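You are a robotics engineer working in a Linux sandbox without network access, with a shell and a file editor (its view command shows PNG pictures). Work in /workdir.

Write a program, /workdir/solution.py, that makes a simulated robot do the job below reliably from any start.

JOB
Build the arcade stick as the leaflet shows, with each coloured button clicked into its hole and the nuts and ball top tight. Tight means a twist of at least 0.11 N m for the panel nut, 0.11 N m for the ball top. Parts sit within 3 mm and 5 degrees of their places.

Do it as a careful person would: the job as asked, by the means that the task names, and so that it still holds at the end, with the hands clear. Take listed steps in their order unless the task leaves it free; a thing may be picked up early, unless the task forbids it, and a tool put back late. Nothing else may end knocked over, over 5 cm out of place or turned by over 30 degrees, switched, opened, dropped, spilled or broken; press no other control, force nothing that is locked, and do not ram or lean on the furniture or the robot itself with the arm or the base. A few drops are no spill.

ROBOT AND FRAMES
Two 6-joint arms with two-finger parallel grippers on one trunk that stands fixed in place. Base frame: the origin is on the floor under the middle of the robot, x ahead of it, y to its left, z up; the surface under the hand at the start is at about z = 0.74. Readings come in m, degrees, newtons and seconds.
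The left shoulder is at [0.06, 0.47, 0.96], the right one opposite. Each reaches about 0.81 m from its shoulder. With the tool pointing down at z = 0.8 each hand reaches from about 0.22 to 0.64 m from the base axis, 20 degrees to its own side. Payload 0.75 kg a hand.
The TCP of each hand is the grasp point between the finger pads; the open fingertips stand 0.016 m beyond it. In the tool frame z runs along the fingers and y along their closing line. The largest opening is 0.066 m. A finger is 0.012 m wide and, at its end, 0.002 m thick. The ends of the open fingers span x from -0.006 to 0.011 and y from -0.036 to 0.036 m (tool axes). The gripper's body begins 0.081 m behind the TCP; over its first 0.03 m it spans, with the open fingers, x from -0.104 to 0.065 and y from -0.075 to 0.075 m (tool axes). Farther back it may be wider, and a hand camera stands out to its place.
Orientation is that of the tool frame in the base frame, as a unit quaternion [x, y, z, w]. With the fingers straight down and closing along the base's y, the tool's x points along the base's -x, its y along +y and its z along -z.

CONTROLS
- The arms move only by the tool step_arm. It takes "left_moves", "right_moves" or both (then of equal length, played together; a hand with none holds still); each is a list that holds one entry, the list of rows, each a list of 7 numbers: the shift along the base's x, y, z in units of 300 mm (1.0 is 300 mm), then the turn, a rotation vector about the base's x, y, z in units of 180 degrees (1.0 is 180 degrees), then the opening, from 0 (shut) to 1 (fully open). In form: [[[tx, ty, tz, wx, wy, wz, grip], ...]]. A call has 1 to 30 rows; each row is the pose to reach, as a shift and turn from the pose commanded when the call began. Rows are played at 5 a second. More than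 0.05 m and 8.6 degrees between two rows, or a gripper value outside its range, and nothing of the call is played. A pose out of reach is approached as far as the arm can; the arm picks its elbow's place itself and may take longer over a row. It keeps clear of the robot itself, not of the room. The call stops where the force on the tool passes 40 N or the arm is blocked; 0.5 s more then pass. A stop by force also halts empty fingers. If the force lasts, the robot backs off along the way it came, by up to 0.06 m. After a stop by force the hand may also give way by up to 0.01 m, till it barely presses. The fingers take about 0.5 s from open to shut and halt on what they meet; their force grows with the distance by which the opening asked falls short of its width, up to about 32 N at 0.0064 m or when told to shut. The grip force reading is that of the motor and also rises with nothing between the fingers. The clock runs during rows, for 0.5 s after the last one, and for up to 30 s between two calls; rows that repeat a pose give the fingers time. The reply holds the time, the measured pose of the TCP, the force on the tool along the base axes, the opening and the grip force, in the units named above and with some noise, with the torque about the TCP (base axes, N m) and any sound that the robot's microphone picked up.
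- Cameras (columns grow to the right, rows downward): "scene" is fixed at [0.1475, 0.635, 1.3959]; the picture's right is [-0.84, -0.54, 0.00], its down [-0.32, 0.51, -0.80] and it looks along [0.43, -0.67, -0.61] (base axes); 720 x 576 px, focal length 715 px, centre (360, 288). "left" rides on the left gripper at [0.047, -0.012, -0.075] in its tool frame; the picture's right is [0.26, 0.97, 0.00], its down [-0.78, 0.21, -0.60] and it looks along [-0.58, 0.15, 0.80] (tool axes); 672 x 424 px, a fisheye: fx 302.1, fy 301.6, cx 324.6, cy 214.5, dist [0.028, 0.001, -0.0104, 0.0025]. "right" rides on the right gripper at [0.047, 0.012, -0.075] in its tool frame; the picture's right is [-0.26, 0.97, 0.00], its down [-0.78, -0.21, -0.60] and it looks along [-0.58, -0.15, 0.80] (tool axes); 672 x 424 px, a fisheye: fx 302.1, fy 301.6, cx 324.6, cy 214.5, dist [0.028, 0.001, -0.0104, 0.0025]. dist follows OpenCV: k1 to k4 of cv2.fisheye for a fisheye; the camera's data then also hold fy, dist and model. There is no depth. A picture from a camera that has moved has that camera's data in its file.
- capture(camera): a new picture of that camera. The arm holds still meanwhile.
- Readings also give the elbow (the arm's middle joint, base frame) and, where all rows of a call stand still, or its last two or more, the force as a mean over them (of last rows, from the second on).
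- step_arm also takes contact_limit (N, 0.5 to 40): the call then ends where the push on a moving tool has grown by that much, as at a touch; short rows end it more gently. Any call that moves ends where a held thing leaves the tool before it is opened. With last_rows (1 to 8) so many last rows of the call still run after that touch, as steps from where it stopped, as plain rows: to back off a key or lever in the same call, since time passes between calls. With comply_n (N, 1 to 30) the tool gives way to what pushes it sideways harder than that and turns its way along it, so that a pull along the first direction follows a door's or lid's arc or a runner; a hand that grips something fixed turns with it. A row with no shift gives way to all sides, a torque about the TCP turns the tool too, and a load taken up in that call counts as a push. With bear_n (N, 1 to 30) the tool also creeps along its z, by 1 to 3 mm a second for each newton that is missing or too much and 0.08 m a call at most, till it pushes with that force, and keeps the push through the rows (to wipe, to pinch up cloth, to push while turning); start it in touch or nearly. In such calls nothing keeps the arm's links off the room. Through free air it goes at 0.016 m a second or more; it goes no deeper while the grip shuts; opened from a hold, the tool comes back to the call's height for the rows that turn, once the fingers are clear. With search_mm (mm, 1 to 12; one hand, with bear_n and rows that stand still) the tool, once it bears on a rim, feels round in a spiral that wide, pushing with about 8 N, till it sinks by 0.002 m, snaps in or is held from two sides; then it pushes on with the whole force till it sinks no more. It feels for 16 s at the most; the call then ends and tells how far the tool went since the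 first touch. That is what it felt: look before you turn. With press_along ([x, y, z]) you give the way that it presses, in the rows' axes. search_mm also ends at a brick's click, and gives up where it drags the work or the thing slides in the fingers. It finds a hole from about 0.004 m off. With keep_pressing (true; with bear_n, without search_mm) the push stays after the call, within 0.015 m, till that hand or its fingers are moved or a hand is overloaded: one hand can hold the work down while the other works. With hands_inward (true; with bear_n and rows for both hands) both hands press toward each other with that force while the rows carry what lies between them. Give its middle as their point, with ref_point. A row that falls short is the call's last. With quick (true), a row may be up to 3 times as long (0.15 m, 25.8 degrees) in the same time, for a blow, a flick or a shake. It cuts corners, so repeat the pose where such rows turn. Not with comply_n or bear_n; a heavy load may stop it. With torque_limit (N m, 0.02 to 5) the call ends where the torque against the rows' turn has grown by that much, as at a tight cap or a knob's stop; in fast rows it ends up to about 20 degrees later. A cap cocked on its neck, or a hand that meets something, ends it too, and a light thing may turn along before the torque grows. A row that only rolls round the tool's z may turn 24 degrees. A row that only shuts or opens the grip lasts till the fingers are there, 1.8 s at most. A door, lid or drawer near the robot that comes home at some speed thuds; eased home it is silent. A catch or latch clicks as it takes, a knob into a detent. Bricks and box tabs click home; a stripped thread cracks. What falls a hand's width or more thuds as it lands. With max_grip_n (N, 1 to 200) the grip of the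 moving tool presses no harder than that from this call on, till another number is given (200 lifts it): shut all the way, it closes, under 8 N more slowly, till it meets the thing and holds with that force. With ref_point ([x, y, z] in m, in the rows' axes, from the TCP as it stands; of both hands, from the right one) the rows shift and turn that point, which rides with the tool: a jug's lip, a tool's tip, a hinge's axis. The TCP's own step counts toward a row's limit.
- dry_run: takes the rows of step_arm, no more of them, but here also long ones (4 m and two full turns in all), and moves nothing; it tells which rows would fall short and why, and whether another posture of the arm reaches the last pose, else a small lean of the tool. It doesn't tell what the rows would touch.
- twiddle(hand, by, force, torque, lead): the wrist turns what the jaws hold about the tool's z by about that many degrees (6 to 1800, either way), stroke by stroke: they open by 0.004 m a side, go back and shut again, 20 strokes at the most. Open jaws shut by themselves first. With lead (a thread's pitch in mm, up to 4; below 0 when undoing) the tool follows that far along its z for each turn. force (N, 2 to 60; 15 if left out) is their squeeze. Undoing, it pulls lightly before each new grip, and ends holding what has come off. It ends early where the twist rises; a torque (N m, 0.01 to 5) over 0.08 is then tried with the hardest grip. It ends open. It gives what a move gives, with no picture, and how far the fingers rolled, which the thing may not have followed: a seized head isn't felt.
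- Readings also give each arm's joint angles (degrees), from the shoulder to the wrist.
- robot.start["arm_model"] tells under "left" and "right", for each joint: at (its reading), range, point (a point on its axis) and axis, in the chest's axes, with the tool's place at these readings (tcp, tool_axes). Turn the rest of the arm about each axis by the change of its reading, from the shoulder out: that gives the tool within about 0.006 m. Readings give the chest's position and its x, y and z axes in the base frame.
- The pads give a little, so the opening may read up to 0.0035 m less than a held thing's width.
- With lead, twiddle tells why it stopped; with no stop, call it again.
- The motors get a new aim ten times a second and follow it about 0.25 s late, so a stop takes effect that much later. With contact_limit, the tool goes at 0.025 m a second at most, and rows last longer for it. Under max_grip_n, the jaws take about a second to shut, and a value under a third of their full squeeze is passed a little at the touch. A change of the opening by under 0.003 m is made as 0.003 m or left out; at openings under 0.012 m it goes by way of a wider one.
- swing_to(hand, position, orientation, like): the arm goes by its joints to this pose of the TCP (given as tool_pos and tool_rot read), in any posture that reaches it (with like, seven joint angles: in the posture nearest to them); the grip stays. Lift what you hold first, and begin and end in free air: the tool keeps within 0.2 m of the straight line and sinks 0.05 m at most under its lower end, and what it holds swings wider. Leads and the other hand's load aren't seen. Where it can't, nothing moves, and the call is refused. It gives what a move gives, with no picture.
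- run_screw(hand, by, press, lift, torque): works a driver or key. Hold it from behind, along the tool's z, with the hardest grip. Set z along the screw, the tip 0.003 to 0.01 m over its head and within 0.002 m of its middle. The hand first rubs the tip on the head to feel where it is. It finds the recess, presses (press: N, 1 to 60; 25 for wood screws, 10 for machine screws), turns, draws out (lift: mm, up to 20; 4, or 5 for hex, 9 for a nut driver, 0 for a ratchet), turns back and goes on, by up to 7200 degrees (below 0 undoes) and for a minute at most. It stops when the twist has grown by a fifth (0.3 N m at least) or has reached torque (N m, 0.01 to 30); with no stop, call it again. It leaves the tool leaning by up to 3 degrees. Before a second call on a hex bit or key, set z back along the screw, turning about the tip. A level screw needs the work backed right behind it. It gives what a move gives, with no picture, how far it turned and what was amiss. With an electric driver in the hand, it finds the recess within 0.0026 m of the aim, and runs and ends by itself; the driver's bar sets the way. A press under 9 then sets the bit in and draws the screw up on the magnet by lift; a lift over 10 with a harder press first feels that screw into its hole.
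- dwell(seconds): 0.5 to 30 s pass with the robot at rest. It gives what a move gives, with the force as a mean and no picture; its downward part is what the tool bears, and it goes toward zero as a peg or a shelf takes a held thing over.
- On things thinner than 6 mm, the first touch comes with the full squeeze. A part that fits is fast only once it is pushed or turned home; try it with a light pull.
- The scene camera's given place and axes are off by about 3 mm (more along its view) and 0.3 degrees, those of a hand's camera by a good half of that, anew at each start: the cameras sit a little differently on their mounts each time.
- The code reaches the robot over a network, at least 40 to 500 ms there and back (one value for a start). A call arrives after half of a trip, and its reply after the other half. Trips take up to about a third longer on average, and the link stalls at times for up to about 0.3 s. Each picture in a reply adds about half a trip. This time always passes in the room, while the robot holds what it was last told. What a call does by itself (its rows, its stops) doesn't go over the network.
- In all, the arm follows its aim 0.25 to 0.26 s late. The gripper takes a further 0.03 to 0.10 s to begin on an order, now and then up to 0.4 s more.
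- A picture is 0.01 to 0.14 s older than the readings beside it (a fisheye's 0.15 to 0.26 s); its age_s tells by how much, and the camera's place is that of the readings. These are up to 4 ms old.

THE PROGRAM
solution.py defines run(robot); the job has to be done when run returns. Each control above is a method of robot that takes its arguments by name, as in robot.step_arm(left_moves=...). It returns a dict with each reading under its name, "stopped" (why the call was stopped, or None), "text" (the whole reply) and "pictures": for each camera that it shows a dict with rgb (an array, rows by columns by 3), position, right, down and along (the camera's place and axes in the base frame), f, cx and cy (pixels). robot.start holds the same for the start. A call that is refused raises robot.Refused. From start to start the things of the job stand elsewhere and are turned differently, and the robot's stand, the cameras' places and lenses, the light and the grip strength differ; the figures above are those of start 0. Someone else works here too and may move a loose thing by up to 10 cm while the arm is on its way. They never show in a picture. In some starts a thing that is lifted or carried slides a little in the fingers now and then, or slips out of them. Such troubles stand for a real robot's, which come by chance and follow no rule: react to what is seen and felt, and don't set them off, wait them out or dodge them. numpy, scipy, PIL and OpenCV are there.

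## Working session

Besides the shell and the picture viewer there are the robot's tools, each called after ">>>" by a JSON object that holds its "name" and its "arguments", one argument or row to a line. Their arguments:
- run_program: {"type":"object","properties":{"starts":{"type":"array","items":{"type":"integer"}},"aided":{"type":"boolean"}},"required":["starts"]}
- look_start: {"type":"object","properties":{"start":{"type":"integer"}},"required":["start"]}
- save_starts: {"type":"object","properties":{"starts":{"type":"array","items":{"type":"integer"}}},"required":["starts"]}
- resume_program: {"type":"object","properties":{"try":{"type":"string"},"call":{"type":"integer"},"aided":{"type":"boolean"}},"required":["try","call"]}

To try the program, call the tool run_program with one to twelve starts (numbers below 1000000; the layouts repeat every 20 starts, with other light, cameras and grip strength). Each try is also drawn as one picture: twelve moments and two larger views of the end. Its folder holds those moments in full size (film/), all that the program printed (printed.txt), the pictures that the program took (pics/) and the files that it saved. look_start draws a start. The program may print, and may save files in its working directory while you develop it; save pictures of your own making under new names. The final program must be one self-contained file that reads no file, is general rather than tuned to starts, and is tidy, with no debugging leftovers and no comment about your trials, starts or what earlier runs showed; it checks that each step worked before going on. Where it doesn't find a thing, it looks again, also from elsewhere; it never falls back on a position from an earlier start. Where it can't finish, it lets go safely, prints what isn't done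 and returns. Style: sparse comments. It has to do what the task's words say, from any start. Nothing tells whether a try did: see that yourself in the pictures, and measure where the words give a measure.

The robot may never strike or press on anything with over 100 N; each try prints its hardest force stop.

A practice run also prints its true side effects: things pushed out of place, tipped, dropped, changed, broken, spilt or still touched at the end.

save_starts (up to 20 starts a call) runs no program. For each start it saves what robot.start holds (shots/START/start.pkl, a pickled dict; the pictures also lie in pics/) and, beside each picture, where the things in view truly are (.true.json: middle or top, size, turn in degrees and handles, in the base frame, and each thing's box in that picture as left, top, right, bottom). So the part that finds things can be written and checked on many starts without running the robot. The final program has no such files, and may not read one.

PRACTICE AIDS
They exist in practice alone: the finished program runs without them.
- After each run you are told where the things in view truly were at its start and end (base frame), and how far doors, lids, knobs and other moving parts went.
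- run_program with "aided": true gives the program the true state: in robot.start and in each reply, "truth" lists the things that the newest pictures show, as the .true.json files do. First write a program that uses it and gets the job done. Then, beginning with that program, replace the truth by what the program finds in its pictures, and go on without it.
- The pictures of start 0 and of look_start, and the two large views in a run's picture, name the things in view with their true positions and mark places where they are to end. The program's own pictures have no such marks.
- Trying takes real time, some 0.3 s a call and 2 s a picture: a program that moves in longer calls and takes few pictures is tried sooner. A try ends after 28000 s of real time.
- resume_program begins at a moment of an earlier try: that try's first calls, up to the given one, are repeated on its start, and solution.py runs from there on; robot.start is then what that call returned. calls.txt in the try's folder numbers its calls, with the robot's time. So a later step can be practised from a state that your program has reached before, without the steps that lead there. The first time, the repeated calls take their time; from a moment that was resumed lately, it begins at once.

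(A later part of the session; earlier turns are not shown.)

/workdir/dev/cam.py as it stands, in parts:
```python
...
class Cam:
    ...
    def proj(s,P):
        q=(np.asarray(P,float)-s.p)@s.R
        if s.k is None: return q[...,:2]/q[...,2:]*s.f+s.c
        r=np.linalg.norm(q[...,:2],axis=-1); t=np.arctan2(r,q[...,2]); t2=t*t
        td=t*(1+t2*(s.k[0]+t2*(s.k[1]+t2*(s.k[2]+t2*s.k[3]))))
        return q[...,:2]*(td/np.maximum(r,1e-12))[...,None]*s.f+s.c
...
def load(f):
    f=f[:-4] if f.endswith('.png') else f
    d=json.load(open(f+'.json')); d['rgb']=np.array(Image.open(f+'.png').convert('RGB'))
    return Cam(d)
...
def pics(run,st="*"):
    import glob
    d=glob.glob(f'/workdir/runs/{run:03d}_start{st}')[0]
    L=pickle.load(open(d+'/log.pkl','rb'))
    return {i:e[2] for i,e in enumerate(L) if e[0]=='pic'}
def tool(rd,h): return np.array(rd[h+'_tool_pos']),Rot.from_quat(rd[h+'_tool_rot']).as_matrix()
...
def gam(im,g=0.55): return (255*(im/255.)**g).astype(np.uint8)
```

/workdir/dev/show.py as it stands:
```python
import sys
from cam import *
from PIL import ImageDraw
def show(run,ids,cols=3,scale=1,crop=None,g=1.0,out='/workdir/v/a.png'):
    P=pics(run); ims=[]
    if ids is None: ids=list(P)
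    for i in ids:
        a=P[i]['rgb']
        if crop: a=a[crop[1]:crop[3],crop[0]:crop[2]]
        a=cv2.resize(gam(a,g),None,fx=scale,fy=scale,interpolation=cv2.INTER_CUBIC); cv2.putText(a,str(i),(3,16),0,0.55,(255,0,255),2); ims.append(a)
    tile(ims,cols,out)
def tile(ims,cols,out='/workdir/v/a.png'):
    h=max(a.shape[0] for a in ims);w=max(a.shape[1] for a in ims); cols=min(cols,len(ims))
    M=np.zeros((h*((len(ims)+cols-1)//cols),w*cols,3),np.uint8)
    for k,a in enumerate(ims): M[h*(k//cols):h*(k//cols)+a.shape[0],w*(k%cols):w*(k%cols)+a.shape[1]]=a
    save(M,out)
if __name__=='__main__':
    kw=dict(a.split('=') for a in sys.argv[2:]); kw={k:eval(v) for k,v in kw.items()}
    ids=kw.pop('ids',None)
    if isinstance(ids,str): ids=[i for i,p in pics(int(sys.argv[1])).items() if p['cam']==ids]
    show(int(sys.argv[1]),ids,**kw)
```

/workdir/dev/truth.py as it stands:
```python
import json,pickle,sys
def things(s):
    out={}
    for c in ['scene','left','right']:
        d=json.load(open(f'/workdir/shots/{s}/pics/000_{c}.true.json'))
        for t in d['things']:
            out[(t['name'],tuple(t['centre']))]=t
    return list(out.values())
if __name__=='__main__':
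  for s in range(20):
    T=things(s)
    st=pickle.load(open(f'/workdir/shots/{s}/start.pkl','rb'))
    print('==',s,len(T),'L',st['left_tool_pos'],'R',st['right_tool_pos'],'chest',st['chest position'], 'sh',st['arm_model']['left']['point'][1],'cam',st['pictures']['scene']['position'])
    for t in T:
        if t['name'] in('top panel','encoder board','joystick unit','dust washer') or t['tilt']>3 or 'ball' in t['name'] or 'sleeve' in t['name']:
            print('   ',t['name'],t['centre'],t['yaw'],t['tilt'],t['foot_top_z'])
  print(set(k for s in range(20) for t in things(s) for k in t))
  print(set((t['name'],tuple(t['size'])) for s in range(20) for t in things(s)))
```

View /workdir/v/a.png

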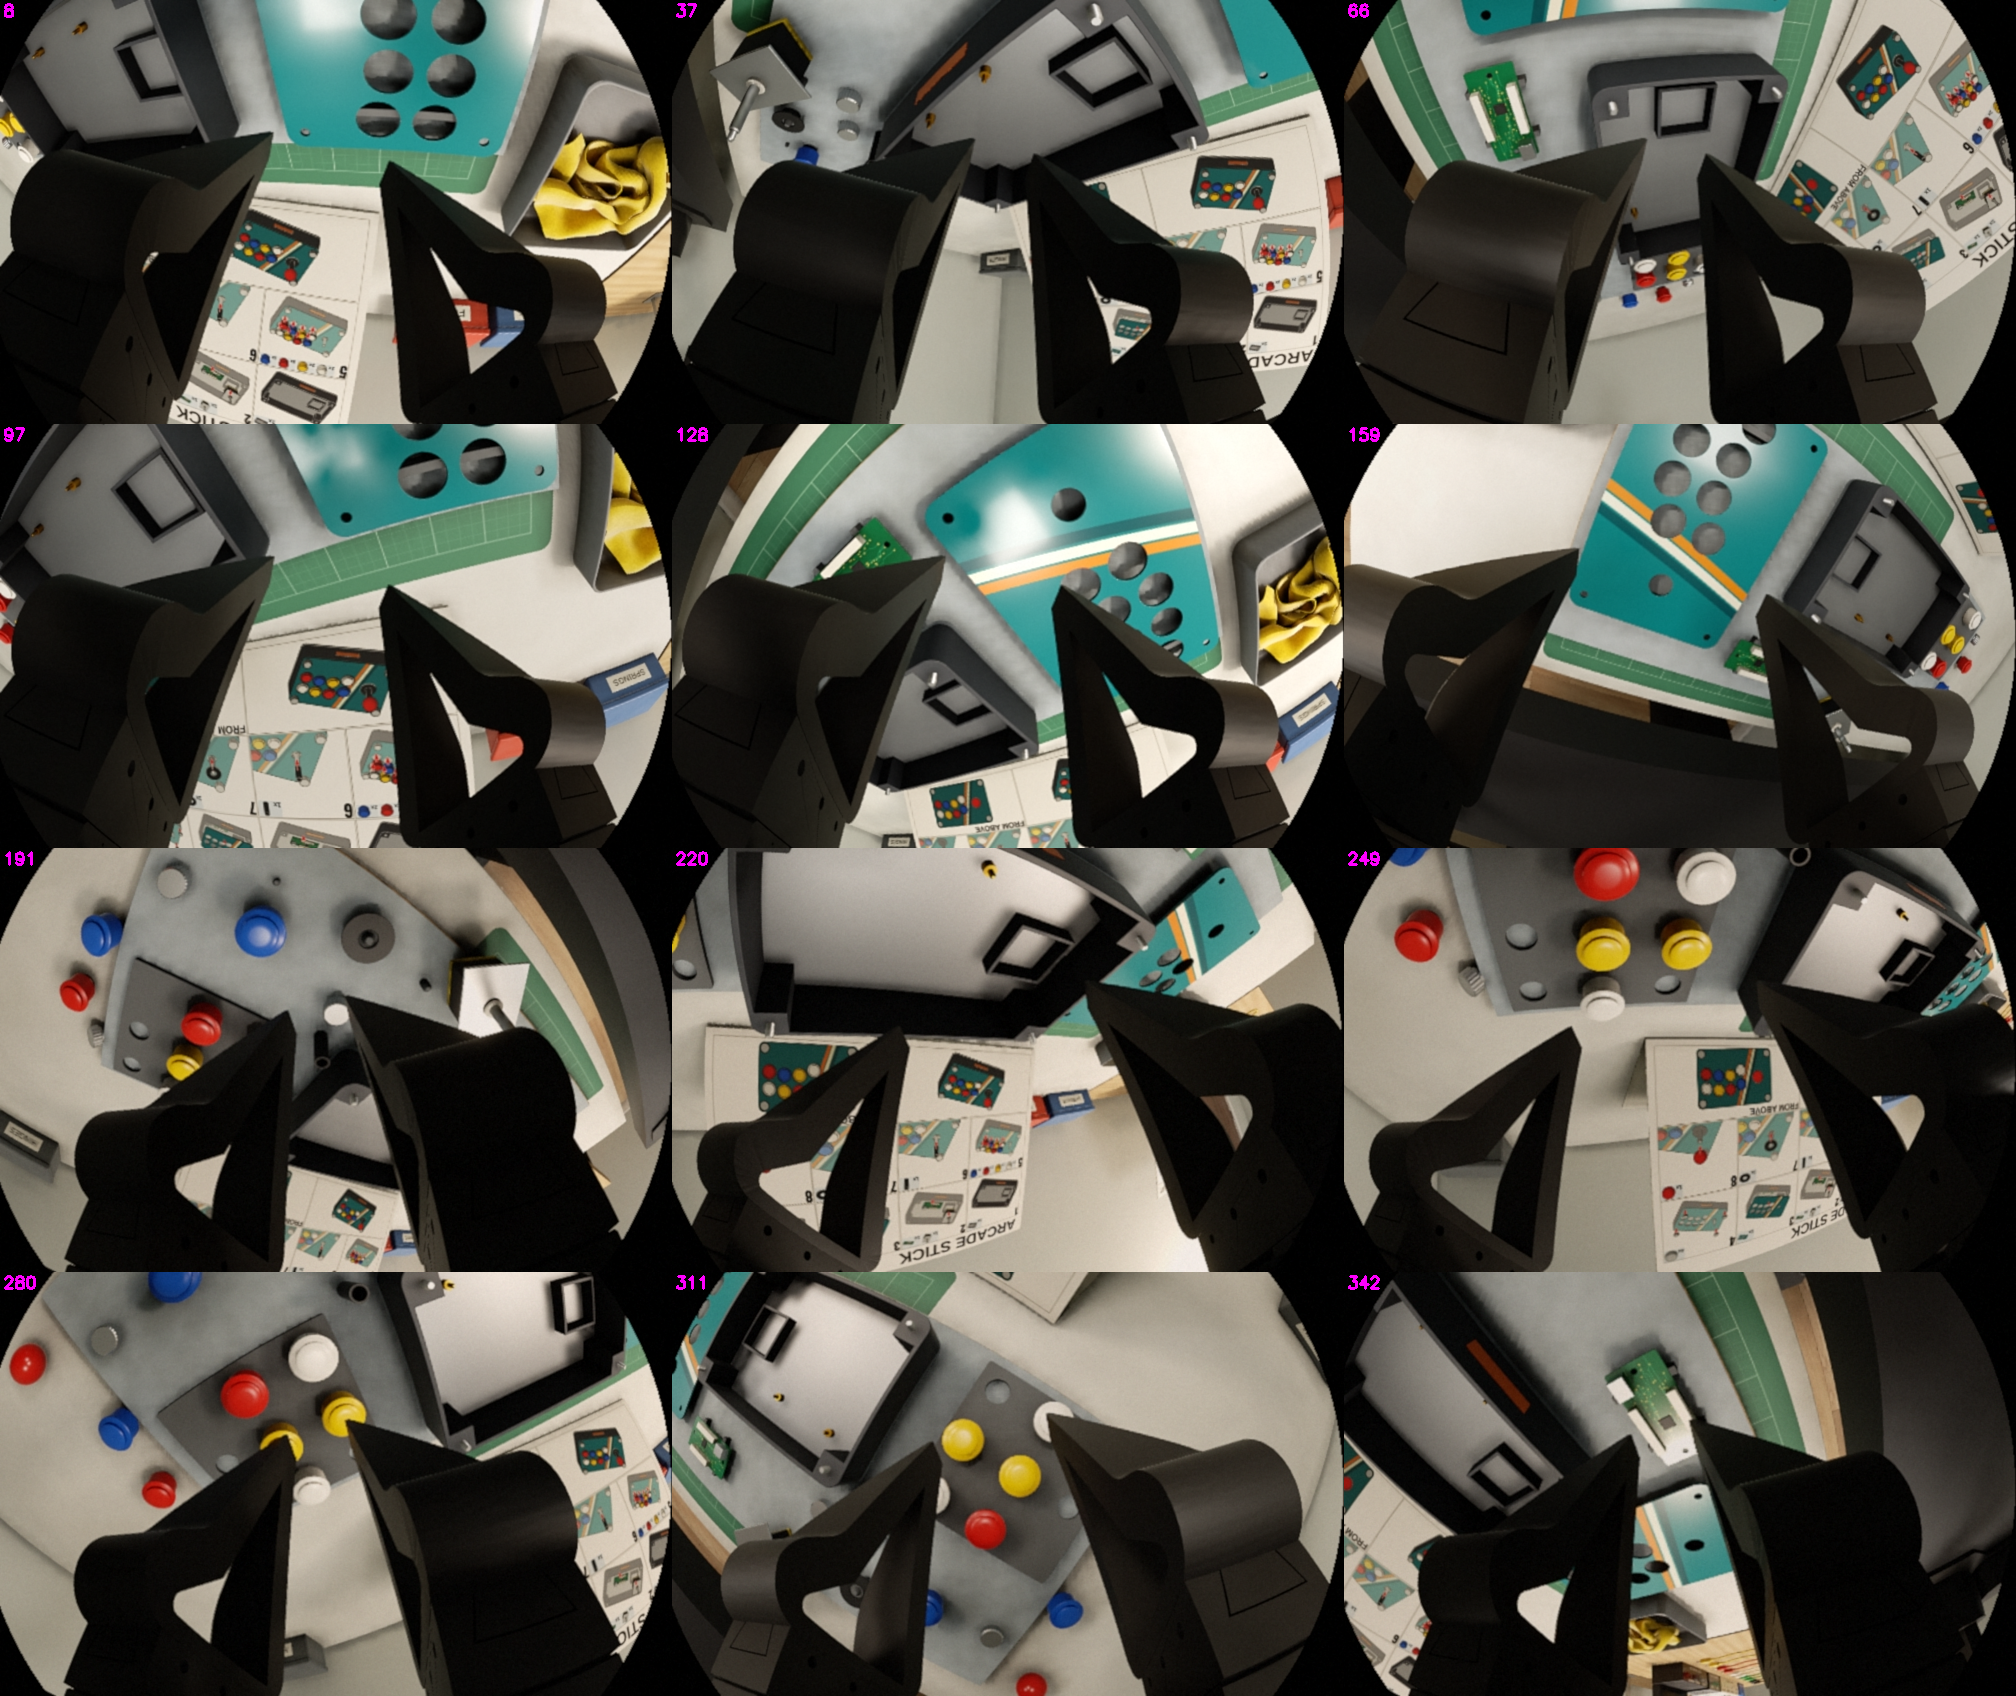

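```bash
cd /workdir/dev; cat > trk.py <<'E'
from show import *
from scipy import ndimage as ndi
G=dict(cx=.080,cy=.120,cr=.014,ct=.790,wall=.004,bx=.054,by=.094,fl=.753,sx=.066,sy=.106,
       px=.003,py=.069,po=.026,pi=.023,pt=.765,mx0=-.21,mx1=.09,my0=-.34,my1=.32,
       tx0=-.071,tx1=.073,ty0=-.319,ty1=-.173,tz=.753,thr=.0105,
       pcx=-.045,pcy=.228,pr=.012,pz=.7668,hr=.015,jr=.011,sr=.0033,ju=-.069,jv=.0027,
       u0=-.013,u1=.0205,u2=.056,u3=.093,v0=.021,v1=.0325,v2=.0325,v3=.0266,dv=.038)
def seg(a,b,step=.004):
    a=np.array(a,float);b=np.array(b,float); n=step if step>=1 else None
    t=(np.arange(n)+.5)/n
    return a+(b-a)*t[:,None],np.tile((b-a)/np.linalg.norm(b-a),(n,1))
def arc(c,r,n,a0=0,a1=360):
    a=np.radians(a0+(a1-a0)*(np.arange(n)+.5)/n); z=0*a
    return np.array(c)+r*np.c_[np.cos(a),np.sin(a),z],np.c_[-np.sin(a),np.cos(a),z]
def rrect(c,hx,hy,r,nx,ny,na=3):
    x,y,z=c; o=[]
    for k,(sx,sy) in enumerate(((1,1),(-1,1),(-1,-1),(1,-1))):
        if r>0 and na: o.append(arc((x+sx*(hx-r),y+sy*(hy-r),z),r,na,90*k,90*k+90))
    o+=[seg((x+hx,y-hy+r,z),(x+hx,y+hy-r,z),ny),seg((x+hx-r,y+hy,z),(x-hx+r,y+hy,z),nx),seg((x-hx,y+hy-r,z),(x-hx,y-hy+r,z),ny),seg((x-hx+r,y-hy,z),(x+hx-r,y-hy,z),nx)]
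    return cat(o)
def cat(o): return np.vstack([a[0] for a in o]),np.vstack([a[1] for a in o])
def inner(g,z):
    ix,iy=g['cx']-g['wall'],g['cy']-g['wall']; bx,by=g['bx'],g['by']
    pts=[(ix,-by),(ix,by),(bx,by),(bx,iy),(-bx,iy),(-bx,by),(-ix,by),(-ix,-by),(-bx,-by),(-bx,-iy),(bx,-iy),(bx,-by)]
    ns=[30,4,4,18,4,4,30,4,4,18,4,4]
    return cat([seg(pts[i]+(z,),pts[(i+1)%12]+(z,),ns[i]) for i in range(12)])
def model(g):
    M={}
    M['rim']=rrect((0,0,g['ct']),g['cx'],g['cy'],g['cr'],22,34,4)
    M['inner']=inner(g,g['ct']); M['floor']=inner(g,g['fl'])
    M['po']=rrect((g['px'],g['py'],g['pt']),g['po'],g['po'],.002,8,8,0); M['pi']=rrect((g['px'],g['py'],g['pt']),g['pi'],g['pi'],.002,8,8,0)
    M['pof']=rrect((g['px'],g['py'],g['fl']),g['po'],g['po'],.002,8,8,0); M['pif']=rrect((g['px'],g['py'],g['fl']),g['pi'],g['pi'],.002,8,8,0)
    M['mat']=rrect(((g['mx0']+g['mx1'])/2,(g['my0']+g['my1'])/2,.75),(g['mx1']-g['mx0'])/2,(g['my1']-g['my0'])/2,.002,40,80,0)
    M['tray']=rrect(((g['tx0']+g['tx1'])/2,(g['ty0']+g['ty1'])/2,g['tz']),(g['tx1']-g['tx0'])/2,(g['ty1']-g['ty0'])/2,.002,20,20,0)
    c=np.array([g['pcx'],g['pcy'],g['pz']])
    M['panel']=rrect(c,.118,.078,g['pr'],34,22,4)
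    M['holes']=cat([arc(c+[g[f'u{i}'],g[f'v{i}']-k*g['dv'],0],g['hr'],16) for i in range(4) for k in (0,1)]+[arc(c+[g['ju'],g['jv'],0],g['jr'],12)])
    M['sh']=cat([arc(c+[a*g['sy'],b*g['sx'],0],g['sr'],8) for a in(1,-1) for b in(1,-1)])
    return M
def in_open(g,P):
    x,y=np.abs(P[:,0]),np.abs(P[:,1]); e=.0003
    return (x<g['cx']-g['wall']+e)&(y<g['cy']-g['wall']+e)&~((x>g['bx']+e)&(y>g['by']+e))
def at(P,c,z): return P+(c-P)*((z-P[:,2])/(c[2]-P[:,2]))[:,None]
def visible(g,name,P,T,c):
    N=np.c_[T[:,1],-T[:,0],0*T[:,0]]; facing=((c-P)*N).sum(1)>0
    v=np.ones(len(P),bool)
    if name in('floor','po','pi','pof','pif'):
        v=in_open(g,at(P,c,g['ct']))
        if name in('floor','pif'): v&=~facing
        if name=='pof': v&=facing
        if name=='pif': v&=(np.abs(at(P,c,g['pt'])[:,:2]-[g['px'],g['py']])<g['pi']).all(1)
        if name=='floor':
            for z in(.756,.760,g['pt']): v&=~(np.abs(at(P,c,z)[:,:2]-[g['px'],g['py']])<g['po']).all(1)
    elif name not in('rim','inner'):
        for z in np.linspace(P[0,2],g['ct'],6): v&=~(np.abs(at(P,c,z)[:,:2])<[g['cx']+.001,g['cy']+.001]).all(1)
    if name=='mat': v&=~(np.abs(at(P,c,g['pz'])[:,:2]-[g['pcx'],g['pcy']])<[.12,.08]).all(1)
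    if name in('mat','tray','panel','rim','po'): return v,~facing
    if name in('inner','pi','holes','sh'): return v,facing
    return v,v
FING=np.array([[x,y,z] for xs,ys,z in (((-6,7),(0,2.5),16.5),((-20,22),(1,17),-22),((-27,31),(2,23),-42),((-24,27),(2,24),-58),((-22,24),(2,24),-75)) for x in xs for y in ys])*1e-3
def free_mask(c,rd,h,grow=7):
    p,R=tool(rd,h); w=rd[h+'_gripper_width']; m=np.zeros(c.rgb.shape[:2],np.uint8)
    for s in(1,-1):
        V=(FING+[0,w/2,0])*[1,s,1]
        for k in range(0,len(V)-4,4):
            W=V[k:k+8]; W=(W[:,None,None]+(W[None,:,None]-W[:,None,None])*np.linspace(0,1,4)[None,None,:,None]).reshape(-1,3)
            cv2.fillConvexPoly(m,cv2.convexHull(np.round(c.proj(W@R.T+p)).astype(np.int32)),1)
    m=cv2.dilate(m,np.ones((2*grow+1,)*2,np.uint8))
    yy,xx=np.mgrid[:m.shape[0],:m.shape[1]]
    m|=(np.hypot(xx-c.c[0],yy-c.c[1])>325).astype(np.uint8)
    return m==0
def prep(c,rd=None,h=None,gamma=1.0):
    a=(c.rgb.astype(np.float32)/255)**gamma
    a=cv2.GaussianBlur(a,(0,0),0.8)
    c.gx=cv2.Sobel(a,cv2.CV_32F,1,0,scale=1/8); c.gy=cv2.Sobel(a,cv2.CV_32F,0,1,scale=1/8)
    c.free=free_mask(c,rd,h) if h in('left','right') else np.ones(a.shape[:2],bool)
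    c.free[:4]=c.free[-4:]=False; c.free[:,:4]=c.free[:,-4:]=False
def samp(img,uv):
    s=uv.shape[:-1]; u=uv.reshape(-1,s[-1],2).astype(np.float32)
    return cv2.remap(img,u[...,0],u[...,1],cv2.INTER_LINEAR).reshape(s+img.shape[2:])
def isfree(c,uv):
    i=np.round(uv).astype(int); ok=(i[...,0]>=0)&(i[...,0]<c.free.shape[1])&(i[...,1]>=0)&(i[...,1]<c.free.shape[0])
    return ok&c.free[np.clip(i[...,1],0,c.free.shape[0]-1),np.clip(i[...,0],0,c.free.shape[1]-1)]
def normals(c,P,T):
    uv=c.proj(P); t=c.proj(P+T*1e-4)-uv; t/=np.linalg.norm(t,axis=1)[:,None]+1e-12
    return uv,np.c_[t[:,1],-t[:,0]]
def search(c,uv,n,rng):
    o=np.arange(-rng-1,rng+1.01,0.5); S=uv[:,None]+o[None,:,None]*n[:,None]
    gx,gy=samp(c.gx,S),samp(c.gy,S)
    gn=np.linalg.norm(gx*n[:,0,None,None]+gy*n[:,1,None,None],axis=2); gt=np.linalg.norm(gx*n[:,1,None,None]-gy*n[:,0,None,None],axis=2)
    pk=(gn[:,1:-1]>=gn[:,:-2])&(gn[:,1:-1]>gn[:,2:])&(gn[:,1:-1]>1.5*gt[:,1:-1])&(gn[:,1:-1]>0.012)
    sc=pk*np.sqrt(np.minimum(gn[:,1:-1],0.15))*np.exp(-0.5*(o[1:-1]/(0.6*rng))**2)
    k=sc.argmax(1)+1; r=np.arange(len(uv)); a,b,d=gn[r,k-1],gn[r,k],gn[r,k+1]
    off=o[k]+0.25*(a-d)/np.minimum(a-2*b+d,-1e-9)
    return off,(sc.max(1)>0)*np.minimum(b/0.05,1)
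def moved(c,d):
    import copy; e=copy.copy(c); e.p=c.p+d[:3]; e.R=Rot.from_rotvec(d[3:]).as_matrix()@c.R; return e
def jac(c,P,n):
    u=c.proj(P); return np.array([((moved(c,np.eye(6)[k]*1e-5).proj(P)-u)*n).sum(1)/1e-5 for k in range(6)]).T
def points(g,c,names=None,M=None):
    M=M or model(g); o=[]; idx=[]; k=0; sil=[]; nm=[]
    for name,(P,T) in M.items():
        v,s=visible(g,name,P,T,c.p); v=v&isfree(c,c.proj(P))&(((P-c.p)@c.R[:,2])>0.0)
        if names is None or name in names: o.append((P[v],T[v])); idx.append(k+np.nonzero(v)[0]); sil.append(s[v]); nm+=[name]*v.sum()
        k+=len(P)
    return cat(o)+(np.concatenate(idx),np.concatenate(sil),np.array(nm))
def coarse(c,P,T,span=6,step=0.7):
    uv,n=normals(c,P,T)
    gx=cv2.GaussianBlur(c.gx,(0,0),1.5);gy=cv2.GaussianBlur(c.gy,(0,0),1.5); gx*=c.free[...,None]; gy*=c.free[...,None]
    Jx=jac(c,P,np.tile([1.,0],(len(P),1)));Jy=jac(c,P,np.tile([0,1.],(len(P),1)))
    return uv,n,Jx,Jy,gx,gy
def fit(c,g,prior,rngs=(12,8,5,3,2,2),names=None,M=None):
    c0=c; M=M or model(g)
    for rng in rngs:
        P,T,idx,sil,nm=points(g,c,names,M); uv,n=normals(c,P,T); off,w=search(c,uv,n,rng); w=w*np.where(sil,1,0.4); J=jac(c,P,n)
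        d0=np.r_[c.p-c0.p,Rot.from_matrix(c.R@c0.R.T).as_rotvec()]; d=np.zeros(6)
        for s in(1,.7,.5,.4):
            r=off-J@d; ww=w/(1+(r/(s*rng*0.5))**2)**2
            H=(J.T*ww)@J+prior; d=np.linalg.solve(H,(J.T*ww)@off-prior@d0)
        c=moved(c,d)
    r=off-J@d
    return c,dict(n=len(P),inl=(w*(np.abs(r)<1)).sum(),tot=w.sum(),rms=np.sqrt((ww*r*r).sum()/ww.sum()),H=H,P=P,idx=idx,n_=n,r=r,ww=ww,J=J,nm=nm,sil=sil)
def draw(c,g,scale=2,M=None):
    a=cv2.resize(gam(c.rgb,0.7),None,fx=scale,fy=scale,interpolation=cv2.INTER_CUBIC)
    P,T,idx,sil,nm=points(g,c,M=M)
    for u,s in zip(c.proj(P),sil): cv2.circle(a,tuple(np.round(((u+.5)*scale-.5)*16).astype(int)),20,(255,0,255) if s else (0,255,0),-1,cv2.LINE_AA,4)
    return a
E
cat > t1.py <<'E'
from trk import *
ims=[]
for st,org in((13,[.56,0,0]),(7,[.46,0,0])):
    P=pics(6,st); i=[i for i in P if P[i]['cam']=='scene'][0]
    c=Cam(P[i]); c.p=c.p-org; prep(c)
    c2,f=fit(c,G,np.diag([1/.004**2]*3+[1/.006**2]*3),rngs=(4,3,2,2),names=['panel','holes','sh','mat'])
    print(f['inl'],f['n'],f['rms'],c2.p-c.p)
    u=c2.proj(np.array([[-.22,-.35,.75],[.1,.33,.75],[-.22,.33,.75],[.1,-.35,.75]]))*3
    x0,y0=np.maximum(u.min(0).astype(int),0); x1,y1=u.max(0).astype(int)
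    ims.append(draw(c2,G,3)[y0:y1,x0:x1])
tile(ims,1)
E
python3 t1.py
```

```text
280.5442785300601 509 0.23990867885013692 [ 0.00074855 -0.00023789 -0.00259335]
230.9661743896399 510 0.24970851729971666 [ 0.00067889 -0.00296402 -0.00203449]
```

View /workdir/v/a.png

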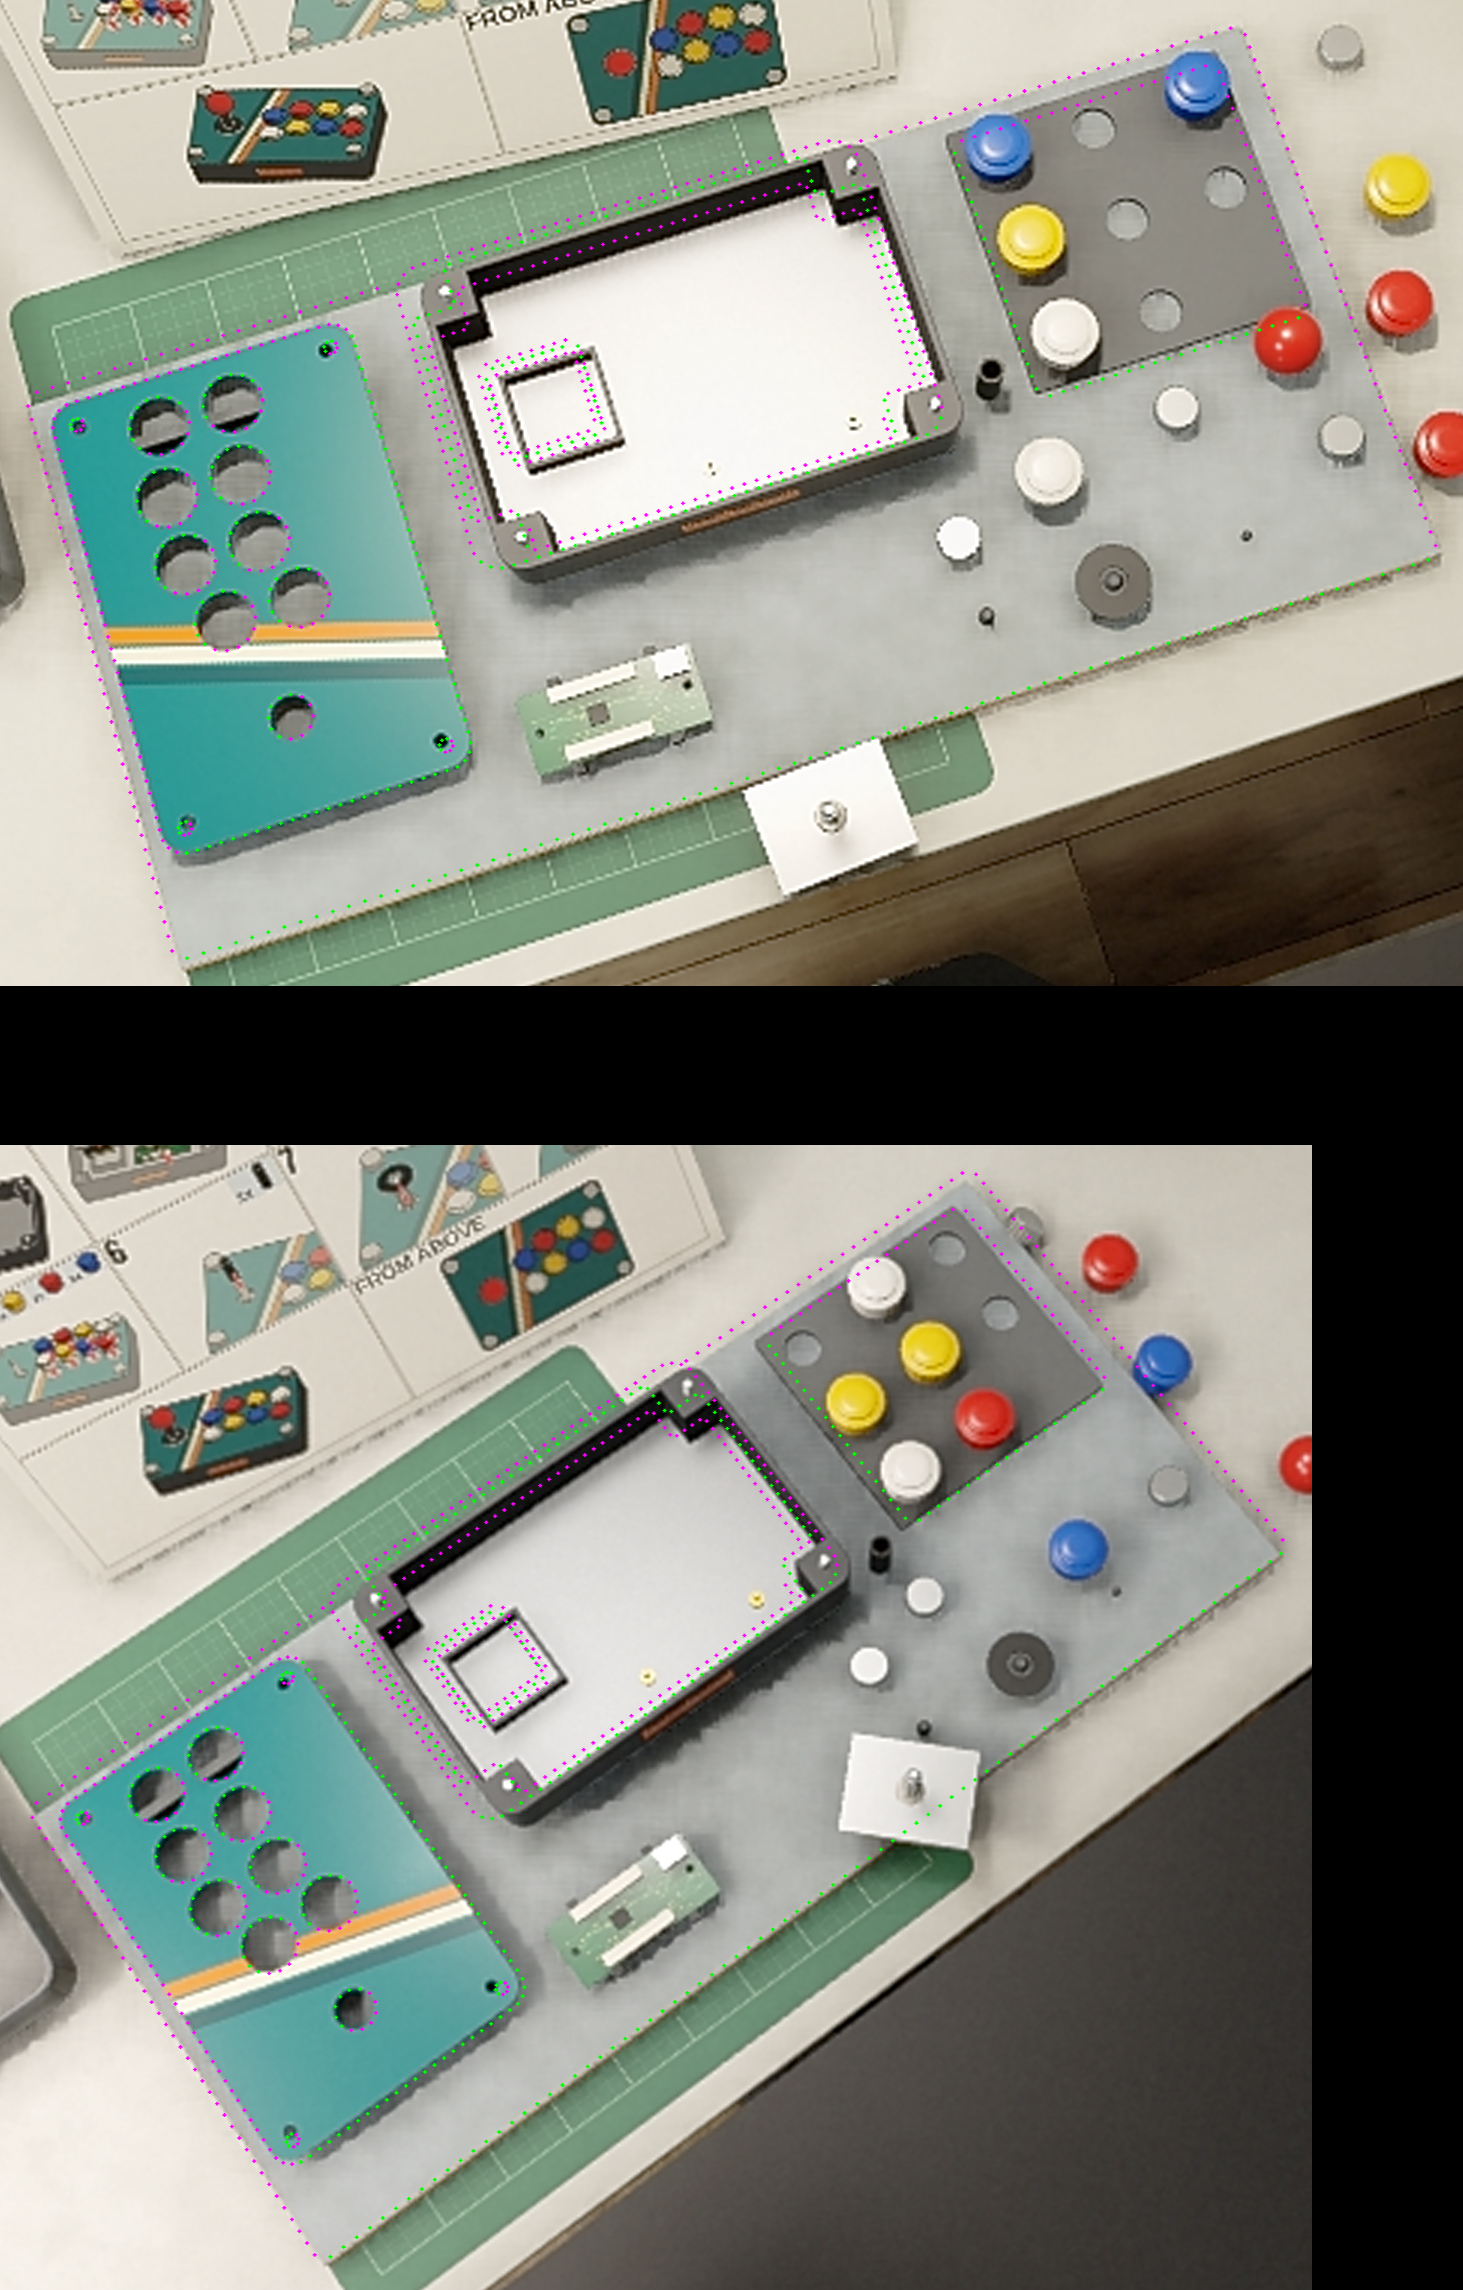

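```bash
cd /workdir/dev; cat > ba.py <<'E'
from trk import *
def bundle(cams,priors,g,keys,sched,verbose=True):
    c0=[c for c in cams]; cams=list(cams)
    for rng in sched:
        M=model(g); allP=np.vstack([v[0] for v in M.values()])
        dP=np.array([(np.vstack([v[0] for v in model({**g,k:g[k]+1e-5}).values()])-allP)/1e-5 for k in keys])
        S=np.eye(len(keys))/.01**2; b=np.zeros(len(keys)); back=[]; tot=[]
        for i,c in enumerate(cams):
            P,T,idx,sil,nm=points(g,c,M=M); uv,n=normals(c,P,T); off,w=search(c,uv,n,rng); w=w*np.where(sil,1,.4)/(1+(off/(0.4*rng))**2)**2
            J=jac(c,P,n); K=np.einsum('kij,ij->ik',dP[:,idx],-J[:,:3])
            d0=np.r_[c.p-c0[i].p,Rot.from_matrix(c.R@c0[i].R.T).as_rotvec()]
            A=(J.T*w)@J+priors[i]; B=(J.T*w)@K; a=(J.T*w)@off-priors[i]@d0; Ai=np.linalg.inv(A)
            S+=(K.T*w)@K-B.T@Ai@B; b+=(K.T*w)@off-B.T@Ai@a; back.append((Ai,B,a)); tot.append(((w*off**2).sum(),w.sum()))
        dk=np.linalg.solve(S,b); g={**g,**{k:g[k]+d for k,d in zip(keys,dk)}}
        cams=[moved(c,Ai@(a-B@dk)) for c,(Ai,B,a) in zip(cams,back)]
        t=np.sum(tot,0)
        if verbose: print(rng,'rms',round(np.sqrt(t[0]/t[1]),3),'w',int(t[1]))
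    sd=np.sqrt(np.diag(np.linalg.inv(S)))*.4
    print(' '.join(f'{k}={g[k]*1e3:.2f}({s*1e3:.2f})' for k,s in zip(keys,sd)))
    return cams,g
E
cat > t1.py <<'E'
from ba import *
from truth import things
g=dict(G); g.update(pcx=-.042,pcy=.238,mx0=-.209,mx1=.091,my0=-.328,my1=.33,tx0=-.069,tx1=.079,ty0=-.312,ty1=-.161,sy=.104,sx=.064)
cams=[]
for s in range(20):
    c=load(f'/workdir/shots/{s}/pics/000_scene')
    b=[t for t in things(s) if t['name']=='encoder board'][0]['centre']
    c.p=c.p-[b[0]+.157,b[1]-.09,0]; prep(c); cams.append(c)
pr=[np.diag([1/.004**2]*3+[1/.006**2]*3)*.2]*20
c0=cams
cams=[fit(c,g,pr[0],rngs=(5,4,3))[0] for c in cams]
keys=[k for k in g if k not in('thr',)]
cams,g=bundle(cams,pr,g,keys,(4,4,3,3,3,2,2,2,2,1.5,1.5,1.5))
print(np.mean([a.p-b.p for a,b in zip(cams,c0)],0))
pickle.dump(g,open('g.pkl','wb'))
ims=[]
for s in(0,13,17):
    c2=cams[s]
    u=c2.proj(np.array([[-.1,-.35,.75],[.1,.15,.8],[-.1,.15,.75],[.1,-.35,.8]]))*4
    x0,y0=np.maximum(u.min(0).astype(int),0); x1,y1=u.max(0).astype(int)
    ims.append(draw(c2,g,4)[y0:y1,x0:x1][:800,:1000])
tile(ims,2)
E
python3 t1.py
```

```text
4 rms 0.73 w 6677
4 rms 0.636 w 7718
3 rms 0.487 w 7466
3 rms 0.47 w 7758
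3 rms 0.45 w 8092
2 rms 0.333 w 7229
2 rms 0.324 w 7381
2 rms 0.319 w 7456
2 rms 0.316 w 7517
1.5 rms 0.263 w 6731
1.5 rms 0.26 w 6777
1.5 rms 0.258 w 6816
cx=75.83(0.04) cy=115.73(0.05) cr=2.49(0.31) ct=797.99(0.10) wall=0.35(0.04) bx=53.01(0.07) by=92.96(0.07) fl=756.97(0.11) sx=64.01(0.06) sy=104.29(0.06) px=2.03(0.06) py=69.89(0.07) po=24.80(0.05) pi=23.76(0.05) pt=771.47(0.13) mx0=-204.88(0.07) mx1=95.13(0.07) my0=-329.67(0.13) my1=329.75(0.10) tx0=-63.71(0.10) tx1=85.37(0.10) ty0=-312.80(0.14) ty1=-160.70(0.11) tz=753.66(0.13) pcx=-35.28(0.06) pcy=238.46(0.08) pr=13.35(0.19) pz=768.04(0.09) hr=14.78(0.02) jr=10.60(0.06) sr=3.01(0.04) ju=-70.23(0.10) jv=2.11(0.09) u0=-13.95(0.06) u1=20.02(0.06) u2=56.13(0.06) u3=92.44(0.06) v0=19.96(0.06) v1=31.94(0.06) v2=31.88(0.06) v3=25.80(0.06) dv=37.95(0.05)
[ 0.00224193 -0.00287167 -0.0001105 ]
```

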